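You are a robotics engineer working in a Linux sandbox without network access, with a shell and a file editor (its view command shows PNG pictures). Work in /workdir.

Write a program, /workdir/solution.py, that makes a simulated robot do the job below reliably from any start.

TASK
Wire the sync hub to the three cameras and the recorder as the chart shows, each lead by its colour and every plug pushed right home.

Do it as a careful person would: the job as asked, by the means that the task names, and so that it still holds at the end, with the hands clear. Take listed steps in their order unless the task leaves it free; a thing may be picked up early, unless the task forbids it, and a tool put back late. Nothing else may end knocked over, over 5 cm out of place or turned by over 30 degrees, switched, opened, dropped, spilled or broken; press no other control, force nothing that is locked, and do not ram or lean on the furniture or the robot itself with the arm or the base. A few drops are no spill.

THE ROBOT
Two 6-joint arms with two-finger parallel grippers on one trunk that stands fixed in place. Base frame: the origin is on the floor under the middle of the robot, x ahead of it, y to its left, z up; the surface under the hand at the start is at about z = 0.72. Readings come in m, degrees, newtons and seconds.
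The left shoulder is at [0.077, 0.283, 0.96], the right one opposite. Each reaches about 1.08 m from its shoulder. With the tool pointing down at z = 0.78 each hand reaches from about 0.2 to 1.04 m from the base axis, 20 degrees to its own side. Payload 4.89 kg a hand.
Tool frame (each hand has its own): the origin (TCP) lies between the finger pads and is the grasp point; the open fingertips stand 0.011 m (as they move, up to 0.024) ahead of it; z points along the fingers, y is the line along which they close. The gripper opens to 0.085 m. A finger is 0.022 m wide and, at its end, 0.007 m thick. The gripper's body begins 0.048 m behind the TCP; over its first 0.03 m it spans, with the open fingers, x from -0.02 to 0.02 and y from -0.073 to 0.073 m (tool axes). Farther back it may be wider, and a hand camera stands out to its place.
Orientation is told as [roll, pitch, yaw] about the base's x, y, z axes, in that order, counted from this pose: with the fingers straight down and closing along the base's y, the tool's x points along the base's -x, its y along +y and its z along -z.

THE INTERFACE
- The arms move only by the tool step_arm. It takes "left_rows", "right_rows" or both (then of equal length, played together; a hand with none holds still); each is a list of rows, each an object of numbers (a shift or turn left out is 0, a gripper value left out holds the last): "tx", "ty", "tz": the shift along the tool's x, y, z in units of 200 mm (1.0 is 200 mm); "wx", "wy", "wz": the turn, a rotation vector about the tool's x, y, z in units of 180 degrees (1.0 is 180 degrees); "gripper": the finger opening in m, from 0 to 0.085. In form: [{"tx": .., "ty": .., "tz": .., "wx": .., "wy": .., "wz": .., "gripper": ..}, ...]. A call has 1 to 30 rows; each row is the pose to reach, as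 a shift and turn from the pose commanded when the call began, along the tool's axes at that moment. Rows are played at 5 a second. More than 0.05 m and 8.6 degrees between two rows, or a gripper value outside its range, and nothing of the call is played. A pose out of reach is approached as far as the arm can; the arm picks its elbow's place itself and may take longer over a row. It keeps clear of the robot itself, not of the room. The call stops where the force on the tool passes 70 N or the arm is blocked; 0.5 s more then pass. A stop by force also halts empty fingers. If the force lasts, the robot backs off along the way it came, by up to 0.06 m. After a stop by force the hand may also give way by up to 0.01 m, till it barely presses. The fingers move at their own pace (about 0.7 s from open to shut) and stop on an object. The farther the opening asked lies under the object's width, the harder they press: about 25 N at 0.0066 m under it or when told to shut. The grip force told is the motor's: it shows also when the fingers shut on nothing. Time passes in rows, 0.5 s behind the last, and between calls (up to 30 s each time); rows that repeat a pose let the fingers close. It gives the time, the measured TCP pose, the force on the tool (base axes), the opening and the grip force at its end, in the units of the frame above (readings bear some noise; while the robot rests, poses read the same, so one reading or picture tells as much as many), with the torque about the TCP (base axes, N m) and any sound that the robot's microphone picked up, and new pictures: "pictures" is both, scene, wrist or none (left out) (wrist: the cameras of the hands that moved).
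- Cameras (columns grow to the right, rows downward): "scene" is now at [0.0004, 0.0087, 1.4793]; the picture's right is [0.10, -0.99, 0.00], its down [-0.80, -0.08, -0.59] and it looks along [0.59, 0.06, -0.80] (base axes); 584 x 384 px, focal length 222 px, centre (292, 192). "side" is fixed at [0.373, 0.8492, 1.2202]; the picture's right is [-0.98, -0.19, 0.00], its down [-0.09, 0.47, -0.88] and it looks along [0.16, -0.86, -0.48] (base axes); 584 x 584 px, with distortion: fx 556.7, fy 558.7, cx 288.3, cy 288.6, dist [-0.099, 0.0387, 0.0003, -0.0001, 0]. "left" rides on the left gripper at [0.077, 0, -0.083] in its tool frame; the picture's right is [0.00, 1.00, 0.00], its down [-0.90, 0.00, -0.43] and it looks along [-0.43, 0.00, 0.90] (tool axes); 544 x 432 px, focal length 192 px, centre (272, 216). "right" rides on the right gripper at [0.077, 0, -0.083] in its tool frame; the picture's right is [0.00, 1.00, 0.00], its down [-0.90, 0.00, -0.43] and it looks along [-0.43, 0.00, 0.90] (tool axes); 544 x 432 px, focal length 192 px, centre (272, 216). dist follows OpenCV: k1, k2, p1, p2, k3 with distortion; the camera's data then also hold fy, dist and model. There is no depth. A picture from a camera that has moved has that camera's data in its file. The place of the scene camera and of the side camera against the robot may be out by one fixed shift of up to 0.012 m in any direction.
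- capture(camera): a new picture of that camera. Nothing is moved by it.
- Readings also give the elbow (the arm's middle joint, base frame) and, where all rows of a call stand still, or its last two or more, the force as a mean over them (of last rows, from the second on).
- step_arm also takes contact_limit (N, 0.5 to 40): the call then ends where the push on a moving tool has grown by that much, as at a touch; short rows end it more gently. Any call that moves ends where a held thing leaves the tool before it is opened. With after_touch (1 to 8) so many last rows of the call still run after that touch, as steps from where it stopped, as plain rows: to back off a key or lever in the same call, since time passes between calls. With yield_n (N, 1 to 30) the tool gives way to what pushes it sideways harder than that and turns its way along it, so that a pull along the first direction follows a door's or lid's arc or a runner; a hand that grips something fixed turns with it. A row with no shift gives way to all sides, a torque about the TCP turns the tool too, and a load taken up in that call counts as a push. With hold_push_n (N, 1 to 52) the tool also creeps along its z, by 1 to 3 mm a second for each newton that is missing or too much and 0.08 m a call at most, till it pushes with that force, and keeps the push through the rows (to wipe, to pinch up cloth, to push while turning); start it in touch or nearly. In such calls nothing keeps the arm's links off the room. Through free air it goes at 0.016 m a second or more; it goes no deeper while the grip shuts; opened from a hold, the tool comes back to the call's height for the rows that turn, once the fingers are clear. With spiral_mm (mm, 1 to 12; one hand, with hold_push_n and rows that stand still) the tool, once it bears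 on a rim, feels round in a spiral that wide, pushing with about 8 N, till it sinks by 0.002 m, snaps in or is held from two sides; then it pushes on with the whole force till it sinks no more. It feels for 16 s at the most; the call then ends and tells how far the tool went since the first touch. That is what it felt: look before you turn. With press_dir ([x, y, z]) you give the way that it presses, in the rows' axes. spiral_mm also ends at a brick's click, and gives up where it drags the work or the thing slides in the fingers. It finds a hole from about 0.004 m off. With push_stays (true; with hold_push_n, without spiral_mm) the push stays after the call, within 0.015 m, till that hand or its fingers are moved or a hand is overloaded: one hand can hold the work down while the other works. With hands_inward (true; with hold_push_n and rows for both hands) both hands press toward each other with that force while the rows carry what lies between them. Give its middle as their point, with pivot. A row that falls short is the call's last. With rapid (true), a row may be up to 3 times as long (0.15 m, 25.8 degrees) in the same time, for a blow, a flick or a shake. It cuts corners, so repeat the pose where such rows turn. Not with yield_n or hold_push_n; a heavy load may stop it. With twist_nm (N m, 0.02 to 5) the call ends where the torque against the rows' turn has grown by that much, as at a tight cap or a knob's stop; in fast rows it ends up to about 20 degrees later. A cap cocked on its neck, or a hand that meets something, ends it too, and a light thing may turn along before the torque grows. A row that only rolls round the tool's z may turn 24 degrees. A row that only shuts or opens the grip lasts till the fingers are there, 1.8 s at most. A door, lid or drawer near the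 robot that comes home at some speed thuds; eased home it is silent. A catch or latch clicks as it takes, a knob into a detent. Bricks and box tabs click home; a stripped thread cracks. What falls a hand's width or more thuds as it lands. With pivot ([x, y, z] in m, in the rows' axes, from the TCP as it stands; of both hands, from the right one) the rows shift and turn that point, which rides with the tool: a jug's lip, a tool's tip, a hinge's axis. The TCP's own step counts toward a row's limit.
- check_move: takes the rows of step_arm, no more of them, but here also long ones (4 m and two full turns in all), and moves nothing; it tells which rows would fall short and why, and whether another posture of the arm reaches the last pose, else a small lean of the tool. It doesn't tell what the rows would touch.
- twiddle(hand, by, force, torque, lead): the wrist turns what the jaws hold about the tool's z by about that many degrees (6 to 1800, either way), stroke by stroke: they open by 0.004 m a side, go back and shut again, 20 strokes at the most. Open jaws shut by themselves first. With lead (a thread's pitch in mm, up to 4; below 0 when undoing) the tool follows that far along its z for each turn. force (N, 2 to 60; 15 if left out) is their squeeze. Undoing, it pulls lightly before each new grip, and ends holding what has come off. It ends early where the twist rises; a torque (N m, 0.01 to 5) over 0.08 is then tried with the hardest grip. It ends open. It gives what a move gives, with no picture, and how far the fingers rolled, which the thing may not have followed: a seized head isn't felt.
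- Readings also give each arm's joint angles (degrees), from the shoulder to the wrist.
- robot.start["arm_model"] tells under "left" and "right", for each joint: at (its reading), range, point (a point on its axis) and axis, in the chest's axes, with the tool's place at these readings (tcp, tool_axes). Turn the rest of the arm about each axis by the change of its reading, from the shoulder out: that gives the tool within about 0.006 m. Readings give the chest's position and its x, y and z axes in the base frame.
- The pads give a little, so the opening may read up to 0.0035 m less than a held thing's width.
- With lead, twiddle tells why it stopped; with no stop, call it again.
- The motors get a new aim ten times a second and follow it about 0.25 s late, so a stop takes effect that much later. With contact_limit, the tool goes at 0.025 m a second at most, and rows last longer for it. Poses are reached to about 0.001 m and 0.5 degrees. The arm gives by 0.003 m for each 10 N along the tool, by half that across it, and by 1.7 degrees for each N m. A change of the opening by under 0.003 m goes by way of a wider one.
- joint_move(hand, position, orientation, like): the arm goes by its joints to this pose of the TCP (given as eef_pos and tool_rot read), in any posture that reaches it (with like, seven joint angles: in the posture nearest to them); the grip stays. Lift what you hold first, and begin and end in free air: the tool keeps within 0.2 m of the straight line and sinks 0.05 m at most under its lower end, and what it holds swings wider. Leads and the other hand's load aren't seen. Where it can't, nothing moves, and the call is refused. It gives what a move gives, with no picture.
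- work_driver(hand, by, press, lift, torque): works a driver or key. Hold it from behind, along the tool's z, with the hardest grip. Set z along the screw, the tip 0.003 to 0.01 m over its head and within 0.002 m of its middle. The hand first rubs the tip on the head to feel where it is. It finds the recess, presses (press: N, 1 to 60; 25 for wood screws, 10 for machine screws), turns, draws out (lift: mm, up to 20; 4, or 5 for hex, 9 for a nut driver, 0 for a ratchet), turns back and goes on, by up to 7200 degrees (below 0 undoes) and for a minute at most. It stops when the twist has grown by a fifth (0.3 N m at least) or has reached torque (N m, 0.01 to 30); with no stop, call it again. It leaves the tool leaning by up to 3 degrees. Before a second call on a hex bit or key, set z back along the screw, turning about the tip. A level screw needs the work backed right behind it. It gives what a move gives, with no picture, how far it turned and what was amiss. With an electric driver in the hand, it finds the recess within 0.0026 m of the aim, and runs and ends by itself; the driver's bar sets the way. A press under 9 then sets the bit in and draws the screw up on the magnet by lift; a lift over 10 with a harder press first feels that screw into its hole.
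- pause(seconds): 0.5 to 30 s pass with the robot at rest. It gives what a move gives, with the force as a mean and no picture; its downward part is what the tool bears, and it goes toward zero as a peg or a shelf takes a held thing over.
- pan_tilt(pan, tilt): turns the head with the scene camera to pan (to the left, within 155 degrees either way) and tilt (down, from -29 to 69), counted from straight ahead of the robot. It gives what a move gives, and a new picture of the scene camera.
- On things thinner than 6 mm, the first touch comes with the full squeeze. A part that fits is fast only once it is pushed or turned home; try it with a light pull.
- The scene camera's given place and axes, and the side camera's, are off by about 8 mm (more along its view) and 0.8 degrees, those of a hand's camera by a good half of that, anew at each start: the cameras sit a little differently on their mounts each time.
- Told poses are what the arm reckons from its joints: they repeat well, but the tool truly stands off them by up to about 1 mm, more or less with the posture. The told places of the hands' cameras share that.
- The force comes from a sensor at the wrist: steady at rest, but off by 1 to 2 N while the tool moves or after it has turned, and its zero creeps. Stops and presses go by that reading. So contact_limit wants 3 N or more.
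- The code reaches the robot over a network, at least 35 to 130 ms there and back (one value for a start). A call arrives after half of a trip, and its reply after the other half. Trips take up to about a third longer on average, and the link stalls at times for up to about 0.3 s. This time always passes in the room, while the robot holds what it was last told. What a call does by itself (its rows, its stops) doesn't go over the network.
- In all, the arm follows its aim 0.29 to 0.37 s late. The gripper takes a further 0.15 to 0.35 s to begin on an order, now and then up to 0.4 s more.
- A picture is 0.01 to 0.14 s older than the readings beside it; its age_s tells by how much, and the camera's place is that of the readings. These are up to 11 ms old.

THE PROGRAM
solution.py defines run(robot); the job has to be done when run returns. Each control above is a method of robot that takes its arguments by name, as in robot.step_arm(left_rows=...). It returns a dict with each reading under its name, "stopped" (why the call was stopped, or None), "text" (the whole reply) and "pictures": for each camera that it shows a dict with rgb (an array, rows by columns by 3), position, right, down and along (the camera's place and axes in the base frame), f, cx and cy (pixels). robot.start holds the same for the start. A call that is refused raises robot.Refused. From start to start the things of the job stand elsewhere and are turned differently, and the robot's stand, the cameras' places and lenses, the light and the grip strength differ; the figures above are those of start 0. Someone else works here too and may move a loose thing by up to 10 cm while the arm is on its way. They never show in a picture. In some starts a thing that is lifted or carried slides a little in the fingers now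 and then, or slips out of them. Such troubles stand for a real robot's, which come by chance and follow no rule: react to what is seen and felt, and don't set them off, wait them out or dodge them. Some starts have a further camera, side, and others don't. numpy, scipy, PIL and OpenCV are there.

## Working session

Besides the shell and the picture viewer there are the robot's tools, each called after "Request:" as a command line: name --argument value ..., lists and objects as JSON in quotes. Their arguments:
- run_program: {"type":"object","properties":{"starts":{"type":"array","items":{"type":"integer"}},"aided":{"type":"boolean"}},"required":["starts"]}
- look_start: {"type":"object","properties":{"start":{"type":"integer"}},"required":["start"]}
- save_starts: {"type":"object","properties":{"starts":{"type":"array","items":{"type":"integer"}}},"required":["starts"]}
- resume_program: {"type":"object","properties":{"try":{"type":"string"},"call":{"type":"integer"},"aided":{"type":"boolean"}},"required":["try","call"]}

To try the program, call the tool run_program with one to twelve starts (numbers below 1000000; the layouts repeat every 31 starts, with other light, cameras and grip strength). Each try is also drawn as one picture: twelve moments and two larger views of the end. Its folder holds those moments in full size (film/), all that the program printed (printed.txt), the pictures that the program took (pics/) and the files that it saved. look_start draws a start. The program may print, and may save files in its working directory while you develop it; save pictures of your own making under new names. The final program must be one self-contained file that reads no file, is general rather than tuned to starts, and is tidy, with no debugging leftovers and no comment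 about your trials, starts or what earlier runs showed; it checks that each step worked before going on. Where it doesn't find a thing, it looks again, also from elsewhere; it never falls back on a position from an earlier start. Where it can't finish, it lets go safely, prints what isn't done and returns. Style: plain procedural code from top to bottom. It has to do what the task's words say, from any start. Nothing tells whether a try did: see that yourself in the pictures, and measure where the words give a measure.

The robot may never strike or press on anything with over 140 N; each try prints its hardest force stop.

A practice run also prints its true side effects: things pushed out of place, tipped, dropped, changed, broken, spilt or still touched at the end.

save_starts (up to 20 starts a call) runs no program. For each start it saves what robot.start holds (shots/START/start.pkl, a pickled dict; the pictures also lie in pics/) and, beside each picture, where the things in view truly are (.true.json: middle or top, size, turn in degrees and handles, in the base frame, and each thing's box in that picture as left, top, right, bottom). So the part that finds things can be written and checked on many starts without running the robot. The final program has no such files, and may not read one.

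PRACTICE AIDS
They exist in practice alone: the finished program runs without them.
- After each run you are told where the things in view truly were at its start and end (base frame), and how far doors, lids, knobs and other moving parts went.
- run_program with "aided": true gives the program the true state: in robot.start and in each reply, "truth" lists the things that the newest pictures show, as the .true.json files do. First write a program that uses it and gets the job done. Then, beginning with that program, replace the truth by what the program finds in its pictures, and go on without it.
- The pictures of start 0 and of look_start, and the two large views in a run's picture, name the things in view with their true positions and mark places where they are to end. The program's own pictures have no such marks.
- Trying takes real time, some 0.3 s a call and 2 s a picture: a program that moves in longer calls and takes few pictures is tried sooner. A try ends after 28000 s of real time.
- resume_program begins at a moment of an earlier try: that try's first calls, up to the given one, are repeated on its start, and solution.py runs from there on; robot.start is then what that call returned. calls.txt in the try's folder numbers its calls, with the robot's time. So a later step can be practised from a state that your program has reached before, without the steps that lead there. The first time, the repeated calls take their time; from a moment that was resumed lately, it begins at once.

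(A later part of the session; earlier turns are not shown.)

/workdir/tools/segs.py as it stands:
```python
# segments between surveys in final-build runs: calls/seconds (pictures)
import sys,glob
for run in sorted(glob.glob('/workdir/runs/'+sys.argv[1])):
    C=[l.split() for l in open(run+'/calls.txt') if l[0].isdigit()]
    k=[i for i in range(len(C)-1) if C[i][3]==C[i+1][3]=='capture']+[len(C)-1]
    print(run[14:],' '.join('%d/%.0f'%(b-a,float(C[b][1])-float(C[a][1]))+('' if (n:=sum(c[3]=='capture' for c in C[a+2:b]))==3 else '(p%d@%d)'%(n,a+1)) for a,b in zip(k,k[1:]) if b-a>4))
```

Request:
run_program --starts '[218,220,221,224,226,229,231,234,235,236,244,247]'

```text
start 218: the program ran to its end; ended at 529 s after 275 calls; force stops 0; side effects: none; picture: runs/044_start218/film.png
truly, at the start (base frame, m): red sync lead middle [0.467, -0.045, 0.723]; red plug middle [0.474, 0.204, 0.727], turned -2.0 degrees; red plug middle [0.46, -0.294, 0.727], turned 178.0 degrees; white sync lead middle [0.527, -0.039, 0.723]; white plug middle [0.523, 0.208, 0.727], turned 3.0 degrees; white plug middle [0.528, -0.285, 0.727], turned 180.0 degrees; yellow sync lead middle [0.551, 0.092, 0.723]; yellow plug middle [0.542, 0.341, 0.727], turned 12.0 degrees; yellow plug middle [0.549, -0.157, 0.727], turned -179.0 degrees; black sync lead middle [0.627, 0.188, 0.724]; black plug middle [0.673, 0.43, 0.727], turned -11.0 degrees; black plug middle [0.581, -0.053, 0.727], turned 169.0 degrees; green sync lead middle [0.636, 0.136, 0.723]; green plug middle [0.602, 0.382, 0.727], turned -4.0 degrees; green plug middle [0.662, -0.109, 0.727], turned 179.0 degrees; round bubble level middle [0.525, 0.447, 0.729], turned 0.0 degrees
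truly, at the end (base frame, m): red sync lead middle [0.755, 0.174, 0.842]; red plug middle [0.717, 0.31, 0.775], turned 60.0 degrees; red plug middle [0.717, 0.093, 0.775], turned 178.0 degrees; white sync lead middle [0.759, -0.072, 0.788]; white plug middle [0.717, 0.007, 0.777], turned 0.0 degrees; white plug middle [0.717, -0.197, 0.778], turned 180.0 degrees; yellow sync lead middle [0.785, 0.017, 0.84]; yellow plug middle [0.717, 0.136, 0.775], turned 0.0 degrees; yellow plug middle [0.717, -0.117, 0.775], turned 121.0 degrees; black sync lead middle [0.739, -0.113, 0.799]; black plug middle [0.717, -0.036, 0.777], turned 0.0 degrees; black plug middle [0.717, -0.243, 0.777], turned 120.0 degrees; green sync lead middle [0.778, 0.111, 0.808]; green plug middle [0.717, 0.22, 0.775], turned 59.0 degrees; green plug middle [0.717, 0.05, 0.775], turned 180.0 degrees; white pattern block middle [0.461, 0.575, 0.732], turned -90.0 degrees
All five leads are plugged in.

start 220: the program ran to its end; ended at 559 s after 287 calls; force stops 0; side effects: none; picture: runs/044_start220/film.png
truly, at the start (base frame, m): red sync lead middle [0.51, 0.037, 0.723]; red plug middle [0.514, 0.286, 0.727], turned -1.0 degrees; red plug middle [0.506, -0.212, 0.727], turned 179.0 degrees; white sync lead middle [0.576, 0.083, 0.723]; white plug middle [0.585, 0.33, 0.727], turned -2.0 degrees; white plug middle [0.569, -0.163, 0.727], turned 178.0 degrees; yellow sync lead middle [0.613, -0.062, 0.723]; yellow plug middle [0.606, 0.186, 0.727], turned 2.0 degrees; yellow plug middle [0.622, -0.311, 0.727], turned -178.0 degrees; black sync lead middle [0.695, 0.089, 0.723]; black plug middle [0.722, 0.331, 0.727], turned -1.0 degrees; black plug middle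 [0.667, -0.152, 0.727], turned -176.0 degrees; green sync lead middle [0.699, -0.064, 0.724]; green plug middle [0.677, 0.183, 0.728], turned 7.0 degrees; green plug middle [0.709, -0.312, 0.727], turned -176.0 degrees; yellow pattern block middle [0.511, 0.397, 0.732], turned -86.0 degrees
truly, at the end (base frame, m): red sync lead middle [0.835, 0.129, 0.827]; red plug middle [0.767, 0.26, 0.775], turned 59.0 degrees; red plug middle [0.767, 0.043, 0.775], turned 180.0 degrees; white sync lead middle [0.809, -0.122, 0.788]; white plug middle [0.767, -0.043, 0.778], turned 0.0 degrees; white plug middle [0.767, -0.247, 0.778], turned 180.0 degrees; yellow sync lead middle [0.835, -0.031, 0.836]; yellow plug middle [0.767, 0.086, 0.775], turned -1.0 degrees; yellow plug middle [0.767, -0.167, 0.775], turned 119.0 degrees; black sync lead middle [0.793, -0.155, 0.825]; black plug middle [0.767, -0.086, 0.777], turned 1.0 degrees; black plug middle [0.767, -0.293, 0.777], turned 121.0 degrees; green sync lead middle [0.827, 0.061, 0.804]; green plug middle [0.767, 0.17, 0.775], turned 59.0 degrees; green plug middle [0.767, 0.0, 0.775], turned 179.0 degrees; white pattern block middle [0.511, 0.525, 0.732], turned -90.0 degrees
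All five leads are plugged in.

start 221: the program ran to its end; ended at 563 s after 285 calls; force stops 0; side effects: none; picture: runs/044_start221/film.png
truly, at the start (base frame, m): red sync lead middle [0.469, -0.034, 0.723]; red plug middle [0.465, 0.215, 0.727], turned 1.0 degrees; red plug middle [0.473, -0.283, 0.727], turned -179.0 degrees; white sync lead middle [0.523, 0.058, 0.723]; white plug middle [0.507, 0.305, 0.727], turned 4.0 degrees; white plug middle [0.54, -0.187, 0.727], turned -176.0 degrees; yellow sync lead middle [0.637, -0.153, 0.724]; yellow plug middle [0.575, 0.085, 0.727], turned 7.0 degrees; yellow plug middle [0.705, -0.392, 0.727], turned -167.0 degrees; black sync lead middle [0.621, 0.016, 0.723]; black plug middle [0.596, 0.26, 0.727], turned 5.0 degrees; black plug middle [0.639, -0.229, 0.727], turned -170.0 degrees; green sync lead middle [0.677, -0.072, 0.723]; green plug middle [0.685, 0.178, 0.727], turned -5.0 degrees; green plug middle [0.648, -0.316, 0.728], turned 161.0 degrees; yellow pattern block middle [0.511, 0.397, 0.732], turned -86.0 degrees
truly, at the end (base frame, m): red sync lead middle [0.812, 0.121, 0.826]; red plug middle [0.767, 0.26, 0.775], turned 59.0 degrees; red plug middle [0.767, 0.043, 0.775], turned 180.0 degrees; white sync lead middle [0.812, -0.121, 0.783]; white plug middle [0.767, -0.247, 0.778], turned -180.0 degrees; white plug middle [0.767, -0.043, 0.778], turned 1.0 degrees; yellow sync lead middle [0.832, -0.033, 0.815]; yellow plug middle [0.767, -0.167, 0.775], turned 121.0 degrees; yellow plug middle [0.767, 0.086, 0.775], turned 0.0 degrees; black sync lead middle [0.794, -0.16, 0.819]; black plug middle [0.767, -0.086, 0.777], turned 1.0 degrees; black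 plug middle [0.767, -0.293, 0.777], turned 121.0 degrees; green sync lead middle [0.815, 0.063, 0.784]; green plug middle [0.767, 0.0, 0.775], turned -179.0 degrees; green plug middle [0.767, 0.17, 0.775], turned 60.0 degrees; white pattern block middle [0.511, 0.525, 0.732], turned -90.0 degrees
All five leads are plugged in.

start 224: the program ran to its end; ended at 636 s after 310 calls; force stops 0; side effects: none; picture: runs/044_start224/film.png
truly, at the start (base frame, m): red sync lead middle [0.607, -0.391, 0.723]; red plug middle [0.573, -0.144, 0.727], turned 8.0 degrees; red plug middle [0.642, -0.637, 0.727], turned -172.0 degrees; white sync lead middle [0.67, -0.243, 0.723]; white plug middle [0.688, 0.004, 0.727], turned -4.0 degrees; white plug middle [0.653, -0.488, 0.728], turned 176.0 degrees; yellow sync lead middle [0.729, -0.362, 0.724]; yellow plug middle [0.707, -0.117, 0.727], turned 3.0 degrees; yellow plug middle [0.738, -0.609, 0.727], turned -178.0 degrees; black sync lead middle [0.722, -0.219, 0.723]; black plug middle [0.727, 0.022, 0.727], turned 11.0 degrees; black plug middle [0.654, -0.453, 0.736], turned 158.0 degrees; green sync lead middle [0.805, -0.307, 0.723]; green plug middle [0.786, -0.058, 0.727], turned 4.0 degrees; green plug middle [0.822, -0.555, 0.727], turned -176.0 degrees; yellow pattern block middle [0.611, 0.097, 0.732], turned -86.0 degrees
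truly, at the end (base frame, m): red sync lead middle [0.93, -0.167, 0.809]; red plug middle [0.867, -0.257, 0.775], turned 180.0 degrees; red plug middle [0.867, -0.04, 0.775], turned 59.0 degrees; white sync lead middle [0.916, -0.422, 0.781]; white plug middle [0.867, -0.547, 0.778], turned 180.0 degrees; white plug middle [0.867, -0.343, 0.777], turned 0.0 degrees; yellow sync lead middle [0.934, -0.33, 0.828]; yellow plug middle [0.867, -0.214, 0.775], turned 0.0 degrees; yellow plug middle [0.867, -0.467, 0.775], turned 120.0 degrees; black sync lead middle [0.886, -0.46, 0.801]; black plug middle [0.867, -0.386, 0.777], turned -1.0 degrees; black plug middle [0.867, -0.593, 0.777], turned 120.0 degrees; green sync lead middle [0.925, -0.228, 0.793]; green plug middle [0.867, -0.13, 0.775], turned 60.0 degrees; green plug middle [0.867, -0.3, 0.775], turned 180.0 degrees; white pattern block middle [0.611, 0.225, 0.732], turned -90.0 degrees
All five leads are plugged in.

start 226: the program ran to its end; ended at 565 s after 279 calls; force stops 0; side effects: none; picture: runs/044_start226/film.png
truly, at the start (base frame, m): red sync lead middle [0.484, -0.04, 0.723]; red plug middle [0.455, 0.207, 0.727], turned 7.0 degrees; red plug middle [0.513, -0.287, 0.727], turned -173.0 degrees; white sync lead middle [0.562, 0.089, 0.723]; white plug middle [0.574, 0.336, 0.727], turned -2.0 degrees; white plug middle [0.545, -0.156, 0.727], turned 176.0 degrees; yellow sync lead middle [0.577, -0.063, 0.723]; yellow plug middle [0.593, 0.185, 0.727], turned -3.0 degrees; yellow plug middle [0.563, -0.312, 0.727], turned 177.0 degrees; black sync lead middle [0.688, 0.066, 0.723]; black plug middle [0.717, 0.307, 0.727], turned 2.0 degrees; black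 plug middle [0.649, -0.175, 0.727], turned 179.0 degrees; green sync lead middle [0.69, -0.032, 0.724]; green plug middle [0.689, 0.215, 0.727], turned 5.0 degrees; green plug middle [0.664, -0.279, 0.727], turned 175.0 degrees; yellow pattern block middle [0.511, 0.397, 0.732], turned -86.0 degrees
truly, at the end (base frame, m): red sync lead middle [0.807, 0.123, 0.843]; red plug middle [0.767, 0.26, 0.775], turned 60.0 degrees; red plug middle [0.767, 0.043, 0.775], turned 180.0 degrees; white sync lead middle [0.81, -0.12, 0.784]; white plug middle [0.767, -0.247, 0.778], turned 180.0 degrees; white plug middle [0.767, -0.043, 0.777], turned 1.0 degrees; yellow sync lead middle [0.832, -0.028, 0.837]; yellow plug middle [0.767, 0.086, 0.775], turned -1.0 degrees; yellow plug middle [0.767, -0.167, 0.775], turned 120.0 degrees; black sync lead middle [0.791, -0.155, 0.82]; black plug middle [0.767, -0.086, 0.777], turned -1.0 degrees; black plug middle [0.767, -0.293, 0.777], turned 119.0 degrees; green sync lead middle [0.82, 0.06, 0.801]; green plug middle [0.767, 0.0, 0.775], turned -179.0 degrees; green plug middle [0.767, 0.17, 0.775], turned 59.0 degrees; white pattern block middle [0.511, 0.525, 0.732], turned -90.0 degrees
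All five leads are plugged in.

start 229: the program ran to its end; ended at 542 s after 276 calls; force stops 0; side effects: none; picture: runs/044_start229/film.png
truly, at the start (base frame, m): red sync lead middle [0.495, 0.069, 0.723]; red plug middle [0.469, 0.317, 0.727], turned 6.0 degrees; red plug middle [0.521, -0.179, 0.727], turned -174.0 degrees; white sync lead middle [0.578, -0.002, 0.723]; white plug middle [0.582, 0.244, 0.727], turned -1.0 degrees; white plug middle [0.576, -0.248, 0.727], turned 179.0 degrees; yellow sync lead middle [0.602, -0.085, 0.723]; yellow plug middle [0.6, 0.164, 0.727], turned 1.0 degrees; yellow plug middle [0.605, -0.334, 0.727], turned -179.0 degrees; black sync lead middle [0.624, 0.061, 0.723]; black plug middle [0.626, 0.308, 0.727], turned -2.0 degrees; black plug middle [0.623, -0.186, 0.727], turned 180.0 degrees; green sync lead middle [0.656, -0.022, 0.723]; green plug middle [0.649, 0.227, 0.727], turned -2.0 degrees; green plug middle [0.684, -0.269, 0.727], turned -172.0 degrees; yellow pattern block middle [0.511, 0.397, 0.732], turned -86.0 degrees
truly, at the end (base frame, m): red sync lead middle [0.805, 0.122, 0.84]; red plug middle [0.767, 0.043, 0.775], turned 180.0 degrees; red plug middle [0.767, 0.26, 0.775], turned 58.0 degrees; white sync lead middle [0.811, -0.123, 0.788]; white plug middle [0.767, -0.043, 0.777], turned 0.0 degrees; white plug middle [0.767, -0.247, 0.778], turned 179.0 degrees; yellow sync lead middle [0.835, -0.03, 0.836]; yellow plug middle [0.767, 0.086, 0.775], turned -1.0 degrees; yellow plug middle [0.767, -0.167, 0.775], turned 120.0 degrees; black sync lead middle [0.788, -0.16, 0.799]; black plug middle [0.767, -0.086, 0.777], turned 0.0 degrees; black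 plug middle [0.767, -0.293, 0.777], turned 120.0 degrees; green sync lead middle [0.827, 0.061, 0.805]; green plug middle [0.767, 0.17, 0.775], turned 60.0 degrees; green plug middle [0.767, 0.0, 0.775], turned 179.0 degrees; white pattern block middle [0.511, 0.525, 0.732], turned -90.0 degrees
All five leads are plugged in.

start 231: the program ran to its end; ended at 540 s after 276 calls; force stops 0; side effects: none; picture: runs/044_start231/film.png
truly, at the start (base frame, m): red sync lead middle [0.464, -0.034, 0.723]; red plug middle [0.459, 0.215, 0.727], turned 1.0 degrees; red plug middle [0.469, -0.283, 0.727], turned -179.0 degrees; white sync lead middle [0.48, 0.053, 0.723]; white plug middle [0.472, 0.299, 0.727], turned 2.0 degrees; white plug middle [0.489, -0.193, 0.727], turned -178.0 degrees; yellow sync lead middle [0.593, -0.074, 0.723]; yellow plug middle [0.574, 0.174, 0.727], turned 5.0 degrees; yellow plug middle [0.615, -0.322, 0.727], turned -175.0 degrees; black sync lead middle [0.637, 0.105, 0.724]; black plug middle [0.661, 0.35, 0.727], turned -7.0 degrees; black plug middle [0.606, -0.139, 0.727], turned 174.0 degrees; green sync lead middle [0.631, 0.093, 0.723]; green plug middle [0.614, 0.336, 0.727], turned -14.0 degrees; green plug middle [0.648, -0.145, 0.727], turned 163.0 degrees; round bubble level middle [0.525, 0.447, 0.729], turned 0.0 degrees
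truly, at the end (base frame, m): red sync lead middle [0.759, 0.172, 0.83]; red plug middle [0.717, 0.31, 0.775], turned 58.0 degrees; red plug middle [0.717, 0.093, 0.775], turned -180.0 degrees; white sync lead middle [0.763, -0.07, 0.782]; white plug middle [0.717, -0.197, 0.778], turned 180.0 degrees; white plug middle [0.717, 0.007, 0.778], turned 0.0 degrees; yellow sync lead middle [0.782, 0.022, 0.832]; yellow plug middle [0.717, 0.136, 0.775], turned 1.0 degrees; yellow plug middle [0.717, -0.117, 0.775], turned 120.0 degrees; black sync lead middle [0.744, -0.104, 0.818]; black plug middle [0.717, -0.036, 0.777], turned -1.0 degrees; black plug middle [0.717, -0.243, 0.777], turned 121.0 degrees; green sync lead middle [0.777, 0.11, 0.806]; green plug middle [0.717, 0.22, 0.775], turned 58.0 degrees; green plug middle [0.717, 0.05, 0.775], turned 179.0 degrees; white pattern block middle [0.461, 0.575, 0.732], turned -90.0 degrees
All five leads are plugged in.

start 234: the program ran to its end; ended at 554 s after 277 calls; force stops 0; side effects: none; picture: runs/044_start234/film.png
truly, at the start (base frame, m): red sync lead middle [0.532, -0.036, 0.723]; red plug middle [0.492, 0.203, 0.727], turned -4.0 degrees; red plug middle [0.56, -0.276, 0.727], turned 175.0 degrees; white sync lead middle [0.526, 0.049, 0.724]; white plug middle [0.505, 0.292, 0.727], turned 3.0 degrees; white plug middle [0.53, -0.193, 0.727], turned -175.0 degrees; yellow sync lead middle [0.687, -0.073, 0.724]; yellow plug middle [0.668, 0.173, 0.727], turned 0.0 degrees; yellow plug middle [0.707, -0.321, 0.727], turned -176.0 degrees; black sync lead middle [0.646, 0.155, 0.723]; black plug middle [0.65, 0.401, 0.727], turned -1.0 degrees; black plug middle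 [0.642, -0.092, 0.727], turned 179.0 degrees; green sync lead middle [0.677, 0.074, 0.723]; green plug middle [0.692, 0.322, 0.727], turned -3.0 degrees; green plug middle [0.668, -0.174, 0.727], turned -177.0 degrees; round bubble level middle [0.575, 0.447, 0.729], turned 0.0 degrees
truly, at the end (base frame, m): red sync lead middle [0.824, 0.177, 0.809]; red plug middle [0.767, 0.31, 0.775], turned 61.0 degrees; red plug middle [0.767, 0.093, 0.775], turned -180.0 degrees; white sync lead middle [0.808, -0.071, 0.788]; white plug middle [0.767, 0.007, 0.778], turned 0.0 degrees; white plug middle [0.767, -0.197, 0.778], turned 180.0 degrees; yellow sync lead middle [0.834, 0.019, 0.817]; yellow plug middle [0.767, -0.117, 0.775], turned 121.0 degrees; yellow plug middle [0.767, 0.136, 0.775], turned 0.0 degrees; black sync lead middle [0.788, -0.112, 0.801]; black plug middle [0.766, -0.036, 0.777], turned -1.0 degrees; black plug middle [0.767, -0.243, 0.777], turned 121.0 degrees; green sync lead middle [0.818, 0.11, 0.794]; green plug middle [0.767, 0.05, 0.775], turned 179.0 degrees; green plug middle [0.767, 0.22, 0.775], turned 60.0 degrees; white pattern block middle [0.511, 0.575, 0.732], turned -90.0 degrees
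All five leads are plugged in.

start 235: the program ran to its end; ended at 660 s after 310 calls; force stops 0; side effects: none; picture: runs/044_start235/film.png
truly, at the start (base frame, m): red sync lead middle [0.464, 0.007, 0.723]; red plug middle [0.426, 0.253, 0.727], turned 9.0 degrees; red plug middle [0.503, -0.239, 0.727], turned -171.0 degrees; white sync lead middle [0.587, 0.093, 0.723]; white plug middle [0.556, 0.338, 0.727], turned 7.0 degrees; white plug middle [0.619, -0.151, 0.727], turned -173.0 degrees; yellow sync lead middle [0.573, -0.063, 0.723]; yellow plug middle [0.596, 0.184, 0.728], turned -5.0 degrees; yellow plug middle [0.552, -0.311, 0.727], turned 175.0 degrees; black sync lead middle [0.698, -0.108, 0.724]; black plug middle [0.646, 0.132, 0.727], turned 9.0 degrees; black plug middle [0.731, -0.352, 0.727], turned -177.0 degrees; green sync lead middle [0.695, -0.071, 0.723]; green plug middle [0.713, 0.175, 0.727], turned 1.0 degrees; green plug middle [0.677, -0.317, 0.727], turned 177.0 degrees; yellow pattern block middle [0.511, 0.397, 0.732], turned -86.0 degrees
truly, at the end (base frame, m): red sync lead middle [0.84, 0.138, 0.838]; red plug middle [0.767, 0.043, 0.775], turned 180.0 degrees; red plug middle [0.767, 0.26, 0.775], turned 59.0 degrees; white sync lead middle [0.809, -0.12, 0.788]; white plug middle [0.767, -0.043, 0.777], turned 0.0 degrees; white plug middle [0.767, -0.247, 0.777], turned 180.0 degrees; yellow sync lead middle [0.773, -0.029, 0.838]; yellow plug middle [0.767, 0.086, 0.775], turned 0.0 degrees; yellow plug middle [0.767, -0.167, 0.775], turned 121.0 degrees; black sync lead middle [0.779, -0.171, 0.803]; black plug middle [0.767, -0.293, 0.777], turned 120.0 degrees; black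 plug middle [0.767, -0.086, 0.777], turned 1.0 degrees; green sync lead middle [0.814, 0.08, 0.783]; green plug middle [0.767, 0.17, 0.775], turned 60.0 degrees; green plug middle [0.767, 0.0, 0.775], turned -91.0 degrees; white pattern block middle [0.511, 0.525, 0.732], turned -90.0 degrees
All five leads are plugged in.

start 236: the program ran to its end; ended at 549 s after 277 calls; force stops 0; side effects: none; picture: runs/044_start236/film.png
truly, at the start (base frame, m): red sync lead middle [0.487, 0.004, 0.723]; red plug middle [0.476, 0.252, 0.727], turned 2.0 degrees; red plug middle [0.497, -0.245, 0.727], turned -178.0 degrees; white sync lead middle [0.56, 0.089, 0.723]; white plug middle [0.552, 0.336, 0.727], turned 2.0 degrees; white plug middle [0.57, -0.157, 0.727], turned -178.0 degrees; yellow sync lead middle [0.636, -0.096, 0.723]; yellow plug middle [0.668, 0.151, 0.727], turned -6.0 degrees; yellow plug middle [0.603, -0.343, 0.727], turned 172.0 degrees; black sync lead middle [0.653, 0.134, 0.723]; black plug middle [0.684, 0.378, 0.727], turned -8.0 degrees; black plug middle [0.625, -0.112, 0.727], turned 173.0 degrees; green sync lead middle [0.669, -0.003, 0.723]; green plug middle [0.684, 0.244, 0.727], turned 4.0 degrees; green plug middle [0.647, -0.251, 0.727], turned 176.0 degrees; round bubble level middle [0.575, 0.447, 0.729], turned 0.0 degrees
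truly, at the end (base frame, m): red sync lead middle [0.804, 0.173, 0.845]; red plug middle [0.767, 0.31, 0.775], turned 59.0 degrees; red plug middle [0.767, 0.093, 0.775], turned 180.0 degrees; white sync lead middle [0.808, -0.072, 0.788]; white plug middle [0.767, 0.007, 0.778], turned 1.0 degrees; white plug middle [0.767, -0.197, 0.778], turned 180.0 degrees; yellow sync lead middle [0.786, 0.0, 0.813]; yellow plug middle [0.767, 0.136, 0.775], turned -91.0 degrees; yellow plug middle [0.767, -0.117, 0.775], turned 120.0 degrees; black sync lead middle [0.79, -0.111, 0.803]; black plug middle [0.767, -0.036, 0.777], turned -1.0 degrees; black plug middle [0.767, -0.243, 0.777], turned 121.0 degrees; green sync lead middle [0.818, 0.112, 0.792]; green plug middle [0.767, 0.05, 0.775], turned 179.0 degrees; green plug middle [0.767, 0.22, 0.775], turned 60.0 degrees; white pattern block middle [0.511, 0.575, 0.732], turned -90.0 degrees
All five leads are plugged in.

start 244: the program ran to its end; ended at 541 s after 282 calls; force stops 0; side effects: none; picture: runs/044_start244/film.png
truly, at the start (base frame, m): red sync lead middle [0.552, -0.239, 0.723]; red plug middle [0.575, 0.009, 0.727], turned -5.0 degrees; red plug middle [0.529, -0.487, 0.727], turned 175.0 degrees; white sync lead middle [0.605, -0.15, 0.723]; white plug middle [0.622, 0.096, 0.727], turned -4.0 degrees; white plug middle [0.589, -0.396, 0.727], turned 176.0 degrees; yellow sync lead middle [0.641, -0.058, 0.723]; yellow plug middle [0.636, 0.191, 0.727], turned 1.0 degrees; yellow plug middle [0.647, -0.307, 0.727], turned -179.0 degrees; black sync lead middle [0.715, -0.079, 0.724]; black plug middle [0.72, 0.167, 0.727], turned 1.0 degrees; black plug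 middle [0.73, -0.324, 0.727], turned -177.0 degrees; green sync lead middle [0.726, -0.229, 0.723]; green plug middle [0.748, 0.013, 0.727], turned 8.0 degrees; green plug middle [0.697, -0.473, 0.727], turned 180.0 degrees; yellow pattern block middle [0.561, 0.247, 0.732], turned -86.0 degrees
truly, at the end (base frame, m): red sync lead middle [0.884, -0.023, 0.828]; red plug middle [0.817, 0.11, 0.775], turned 60.0 degrees; red plug middle [0.817, -0.107, 0.775], turned 180.0 degrees; white sync lead middle [0.858, -0.268, 0.794]; white plug middle [0.817, -0.193, 0.777], turned 0.0 degrees; white plug middle [0.817, -0.397, 0.778], turned 180.0 degrees; yellow sync lead middle [0.885, -0.183, 0.842]; yellow plug middle [0.817, -0.064, 0.775], turned 0.0 degrees; yellow plug middle [0.817, -0.317, 0.775], turned 121.0 degrees; black sync lead middle [0.844, -0.306, 0.826]; black plug middle [0.817, -0.236, 0.777], turned 0.0 degrees; black plug middle [0.817, -0.443, 0.777], turned 121.0 degrees; green sync lead middle [0.865, -0.089, 0.784]; green plug middle [0.817, -0.15, 0.775], turned 180.0 degrees; green plug middle [0.817, 0.02, 0.775], turned 60.0 degrees; white pattern block middle [0.561, 0.375, 0.732], turned -90.0 degrees
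All five leads are plugged in.

start 247: the program ran to its end; ended at 555 s after 278 calls; force stops 0; side effects: none; picture: runs/044_start247/film.png
truly, at the start (base frame, m): red sync lead middle [0.558, -0.022, 0.723]; red plug middle [0.57, 0.227, 0.727], turned -3.0 degrees; red plug middle [0.545, -0.271, 0.727], turned 177.0 degrees; white sync lead middle [0.513, 0.051, 0.723]; white plug middle [0.543, 0.296, 0.727], turned -7.0 degrees; white plug middle [0.485, -0.194, 0.727], turned 173.0 degrees; yellow sync lead middle [0.68, 0.193, 0.724]; yellow plug middle [0.729, 0.433, 0.727], turned -4.0 degrees; yellow plug middle [0.616, -0.042, 0.727], turned 173.0 degrees; black sync lead middle [0.688, 0.153, 0.724]; black plug middle [0.68, 0.398, 0.727], turned 0.0 degrees; black plug middle [0.665, -0.091, 0.727], turned 168.0 degrees; green sync lead middle [0.684, 0.068, 0.723]; green plug middle [0.696, 0.307, 0.728], turned 16.0 degrees; green plug middle [0.641, -0.174, 0.727], turned 176.0 degrees; round bubble level middle [0.575, 0.497, 0.729], turned 0.0 degrees
truly, at the end (base frame, m): red sync lead middle [0.806, 0.224, 0.841]; red plug middle [0.767, 0.143, 0.775], turned 180.0 degrees; red plug middle [0.767, 0.36, 0.775], turned 59.0 degrees; white sync lead middle [0.811, -0.02, 0.783]; white plug middle [0.767, -0.147, 0.778], turned 180.0 degrees; white plug middle [0.767, 0.057, 0.778], turned 1.0 degrees; yellow sync lead middle [0.825, 0.06, 0.82]; yellow plug middle [0.767, 0.186, 0.775], turned 1.0 degrees; yellow plug middle [0.767, -0.067, 0.775], turned 31.0 degrees; black sync lead middle [0.782, -0.076, 0.802]; black plug middle [0.767, 0.014, 0.777], turned 0.0 degrees; black plug middle [0.767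, -0.193, 0.777], turned 31.0 degrees; green sync lead middle [0.814, 0.158, 0.783]; green plug middle [0.767, 0.1, 0.775], turned 180.0 degrees; green plug middle [0.767, 0.27, 0.775], turned 59.0 degrees; white pattern block middle [0.511, 0.625, 0.732], turned -90.0 degrees
All five leads are plugged in.
```

```bash
cd /workdir; cmp solution.py runs/044_start247/solution.py && echo same; python3 tools/segs.py '044_*' | cut -c1-140
```

```text
same
044_start218 25/54 31/62 25/53 24/44 25/52 24/48 25/51 24/42 26/52 30/55
044_start220 26/54 31/61 11/22(p1@73) 25/51 24/51 25/52 24/46 25/51 24/41 26/56 30/53
044_start221 5/9(p1@16) 27/56 31/61 27/55 24/44 25/52 24/44 26/54 24/48 26/60 30/62
044_start224 26/60 31/58 11/21(p1@73) 27/63 24/43 26/54 34/75 35/85 24/42 26/56 30/62
044_start226 27/60 31/60 27/61 24/42 25/58 24/54 25/51 24/43 26/58 30/61
044_start229 25/56 31/65 25/53 24/43 26/56 24/43 25/54 24/41 26/54 30/56
044_start231 26/53 31/62 25/52 24/42 25/54 24/41 25/51 24/44 26/61 30/60
044_start234 25/58 31/60 26/54 24/48 25/56 24/43 26/61 24/43 26/53 30/60
044_start235 26/60 31/63 11/21(p1@73) 27/58 44/114 26/57 24/45 25/53 24/44 26/62 30/64
044_start236 25/54 31/61 27/54 24/52 25/58 24/42 25/52 24/42 26/56 30/59
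044_start244 25/57 31/57 26/54 24/43 25/54 24/42 25/53 24/42 26/51 30/63
044_start247 27/54 31/61 26/54 24/43 26/60 24/42 25/58 24/52 25/52 30/60
```

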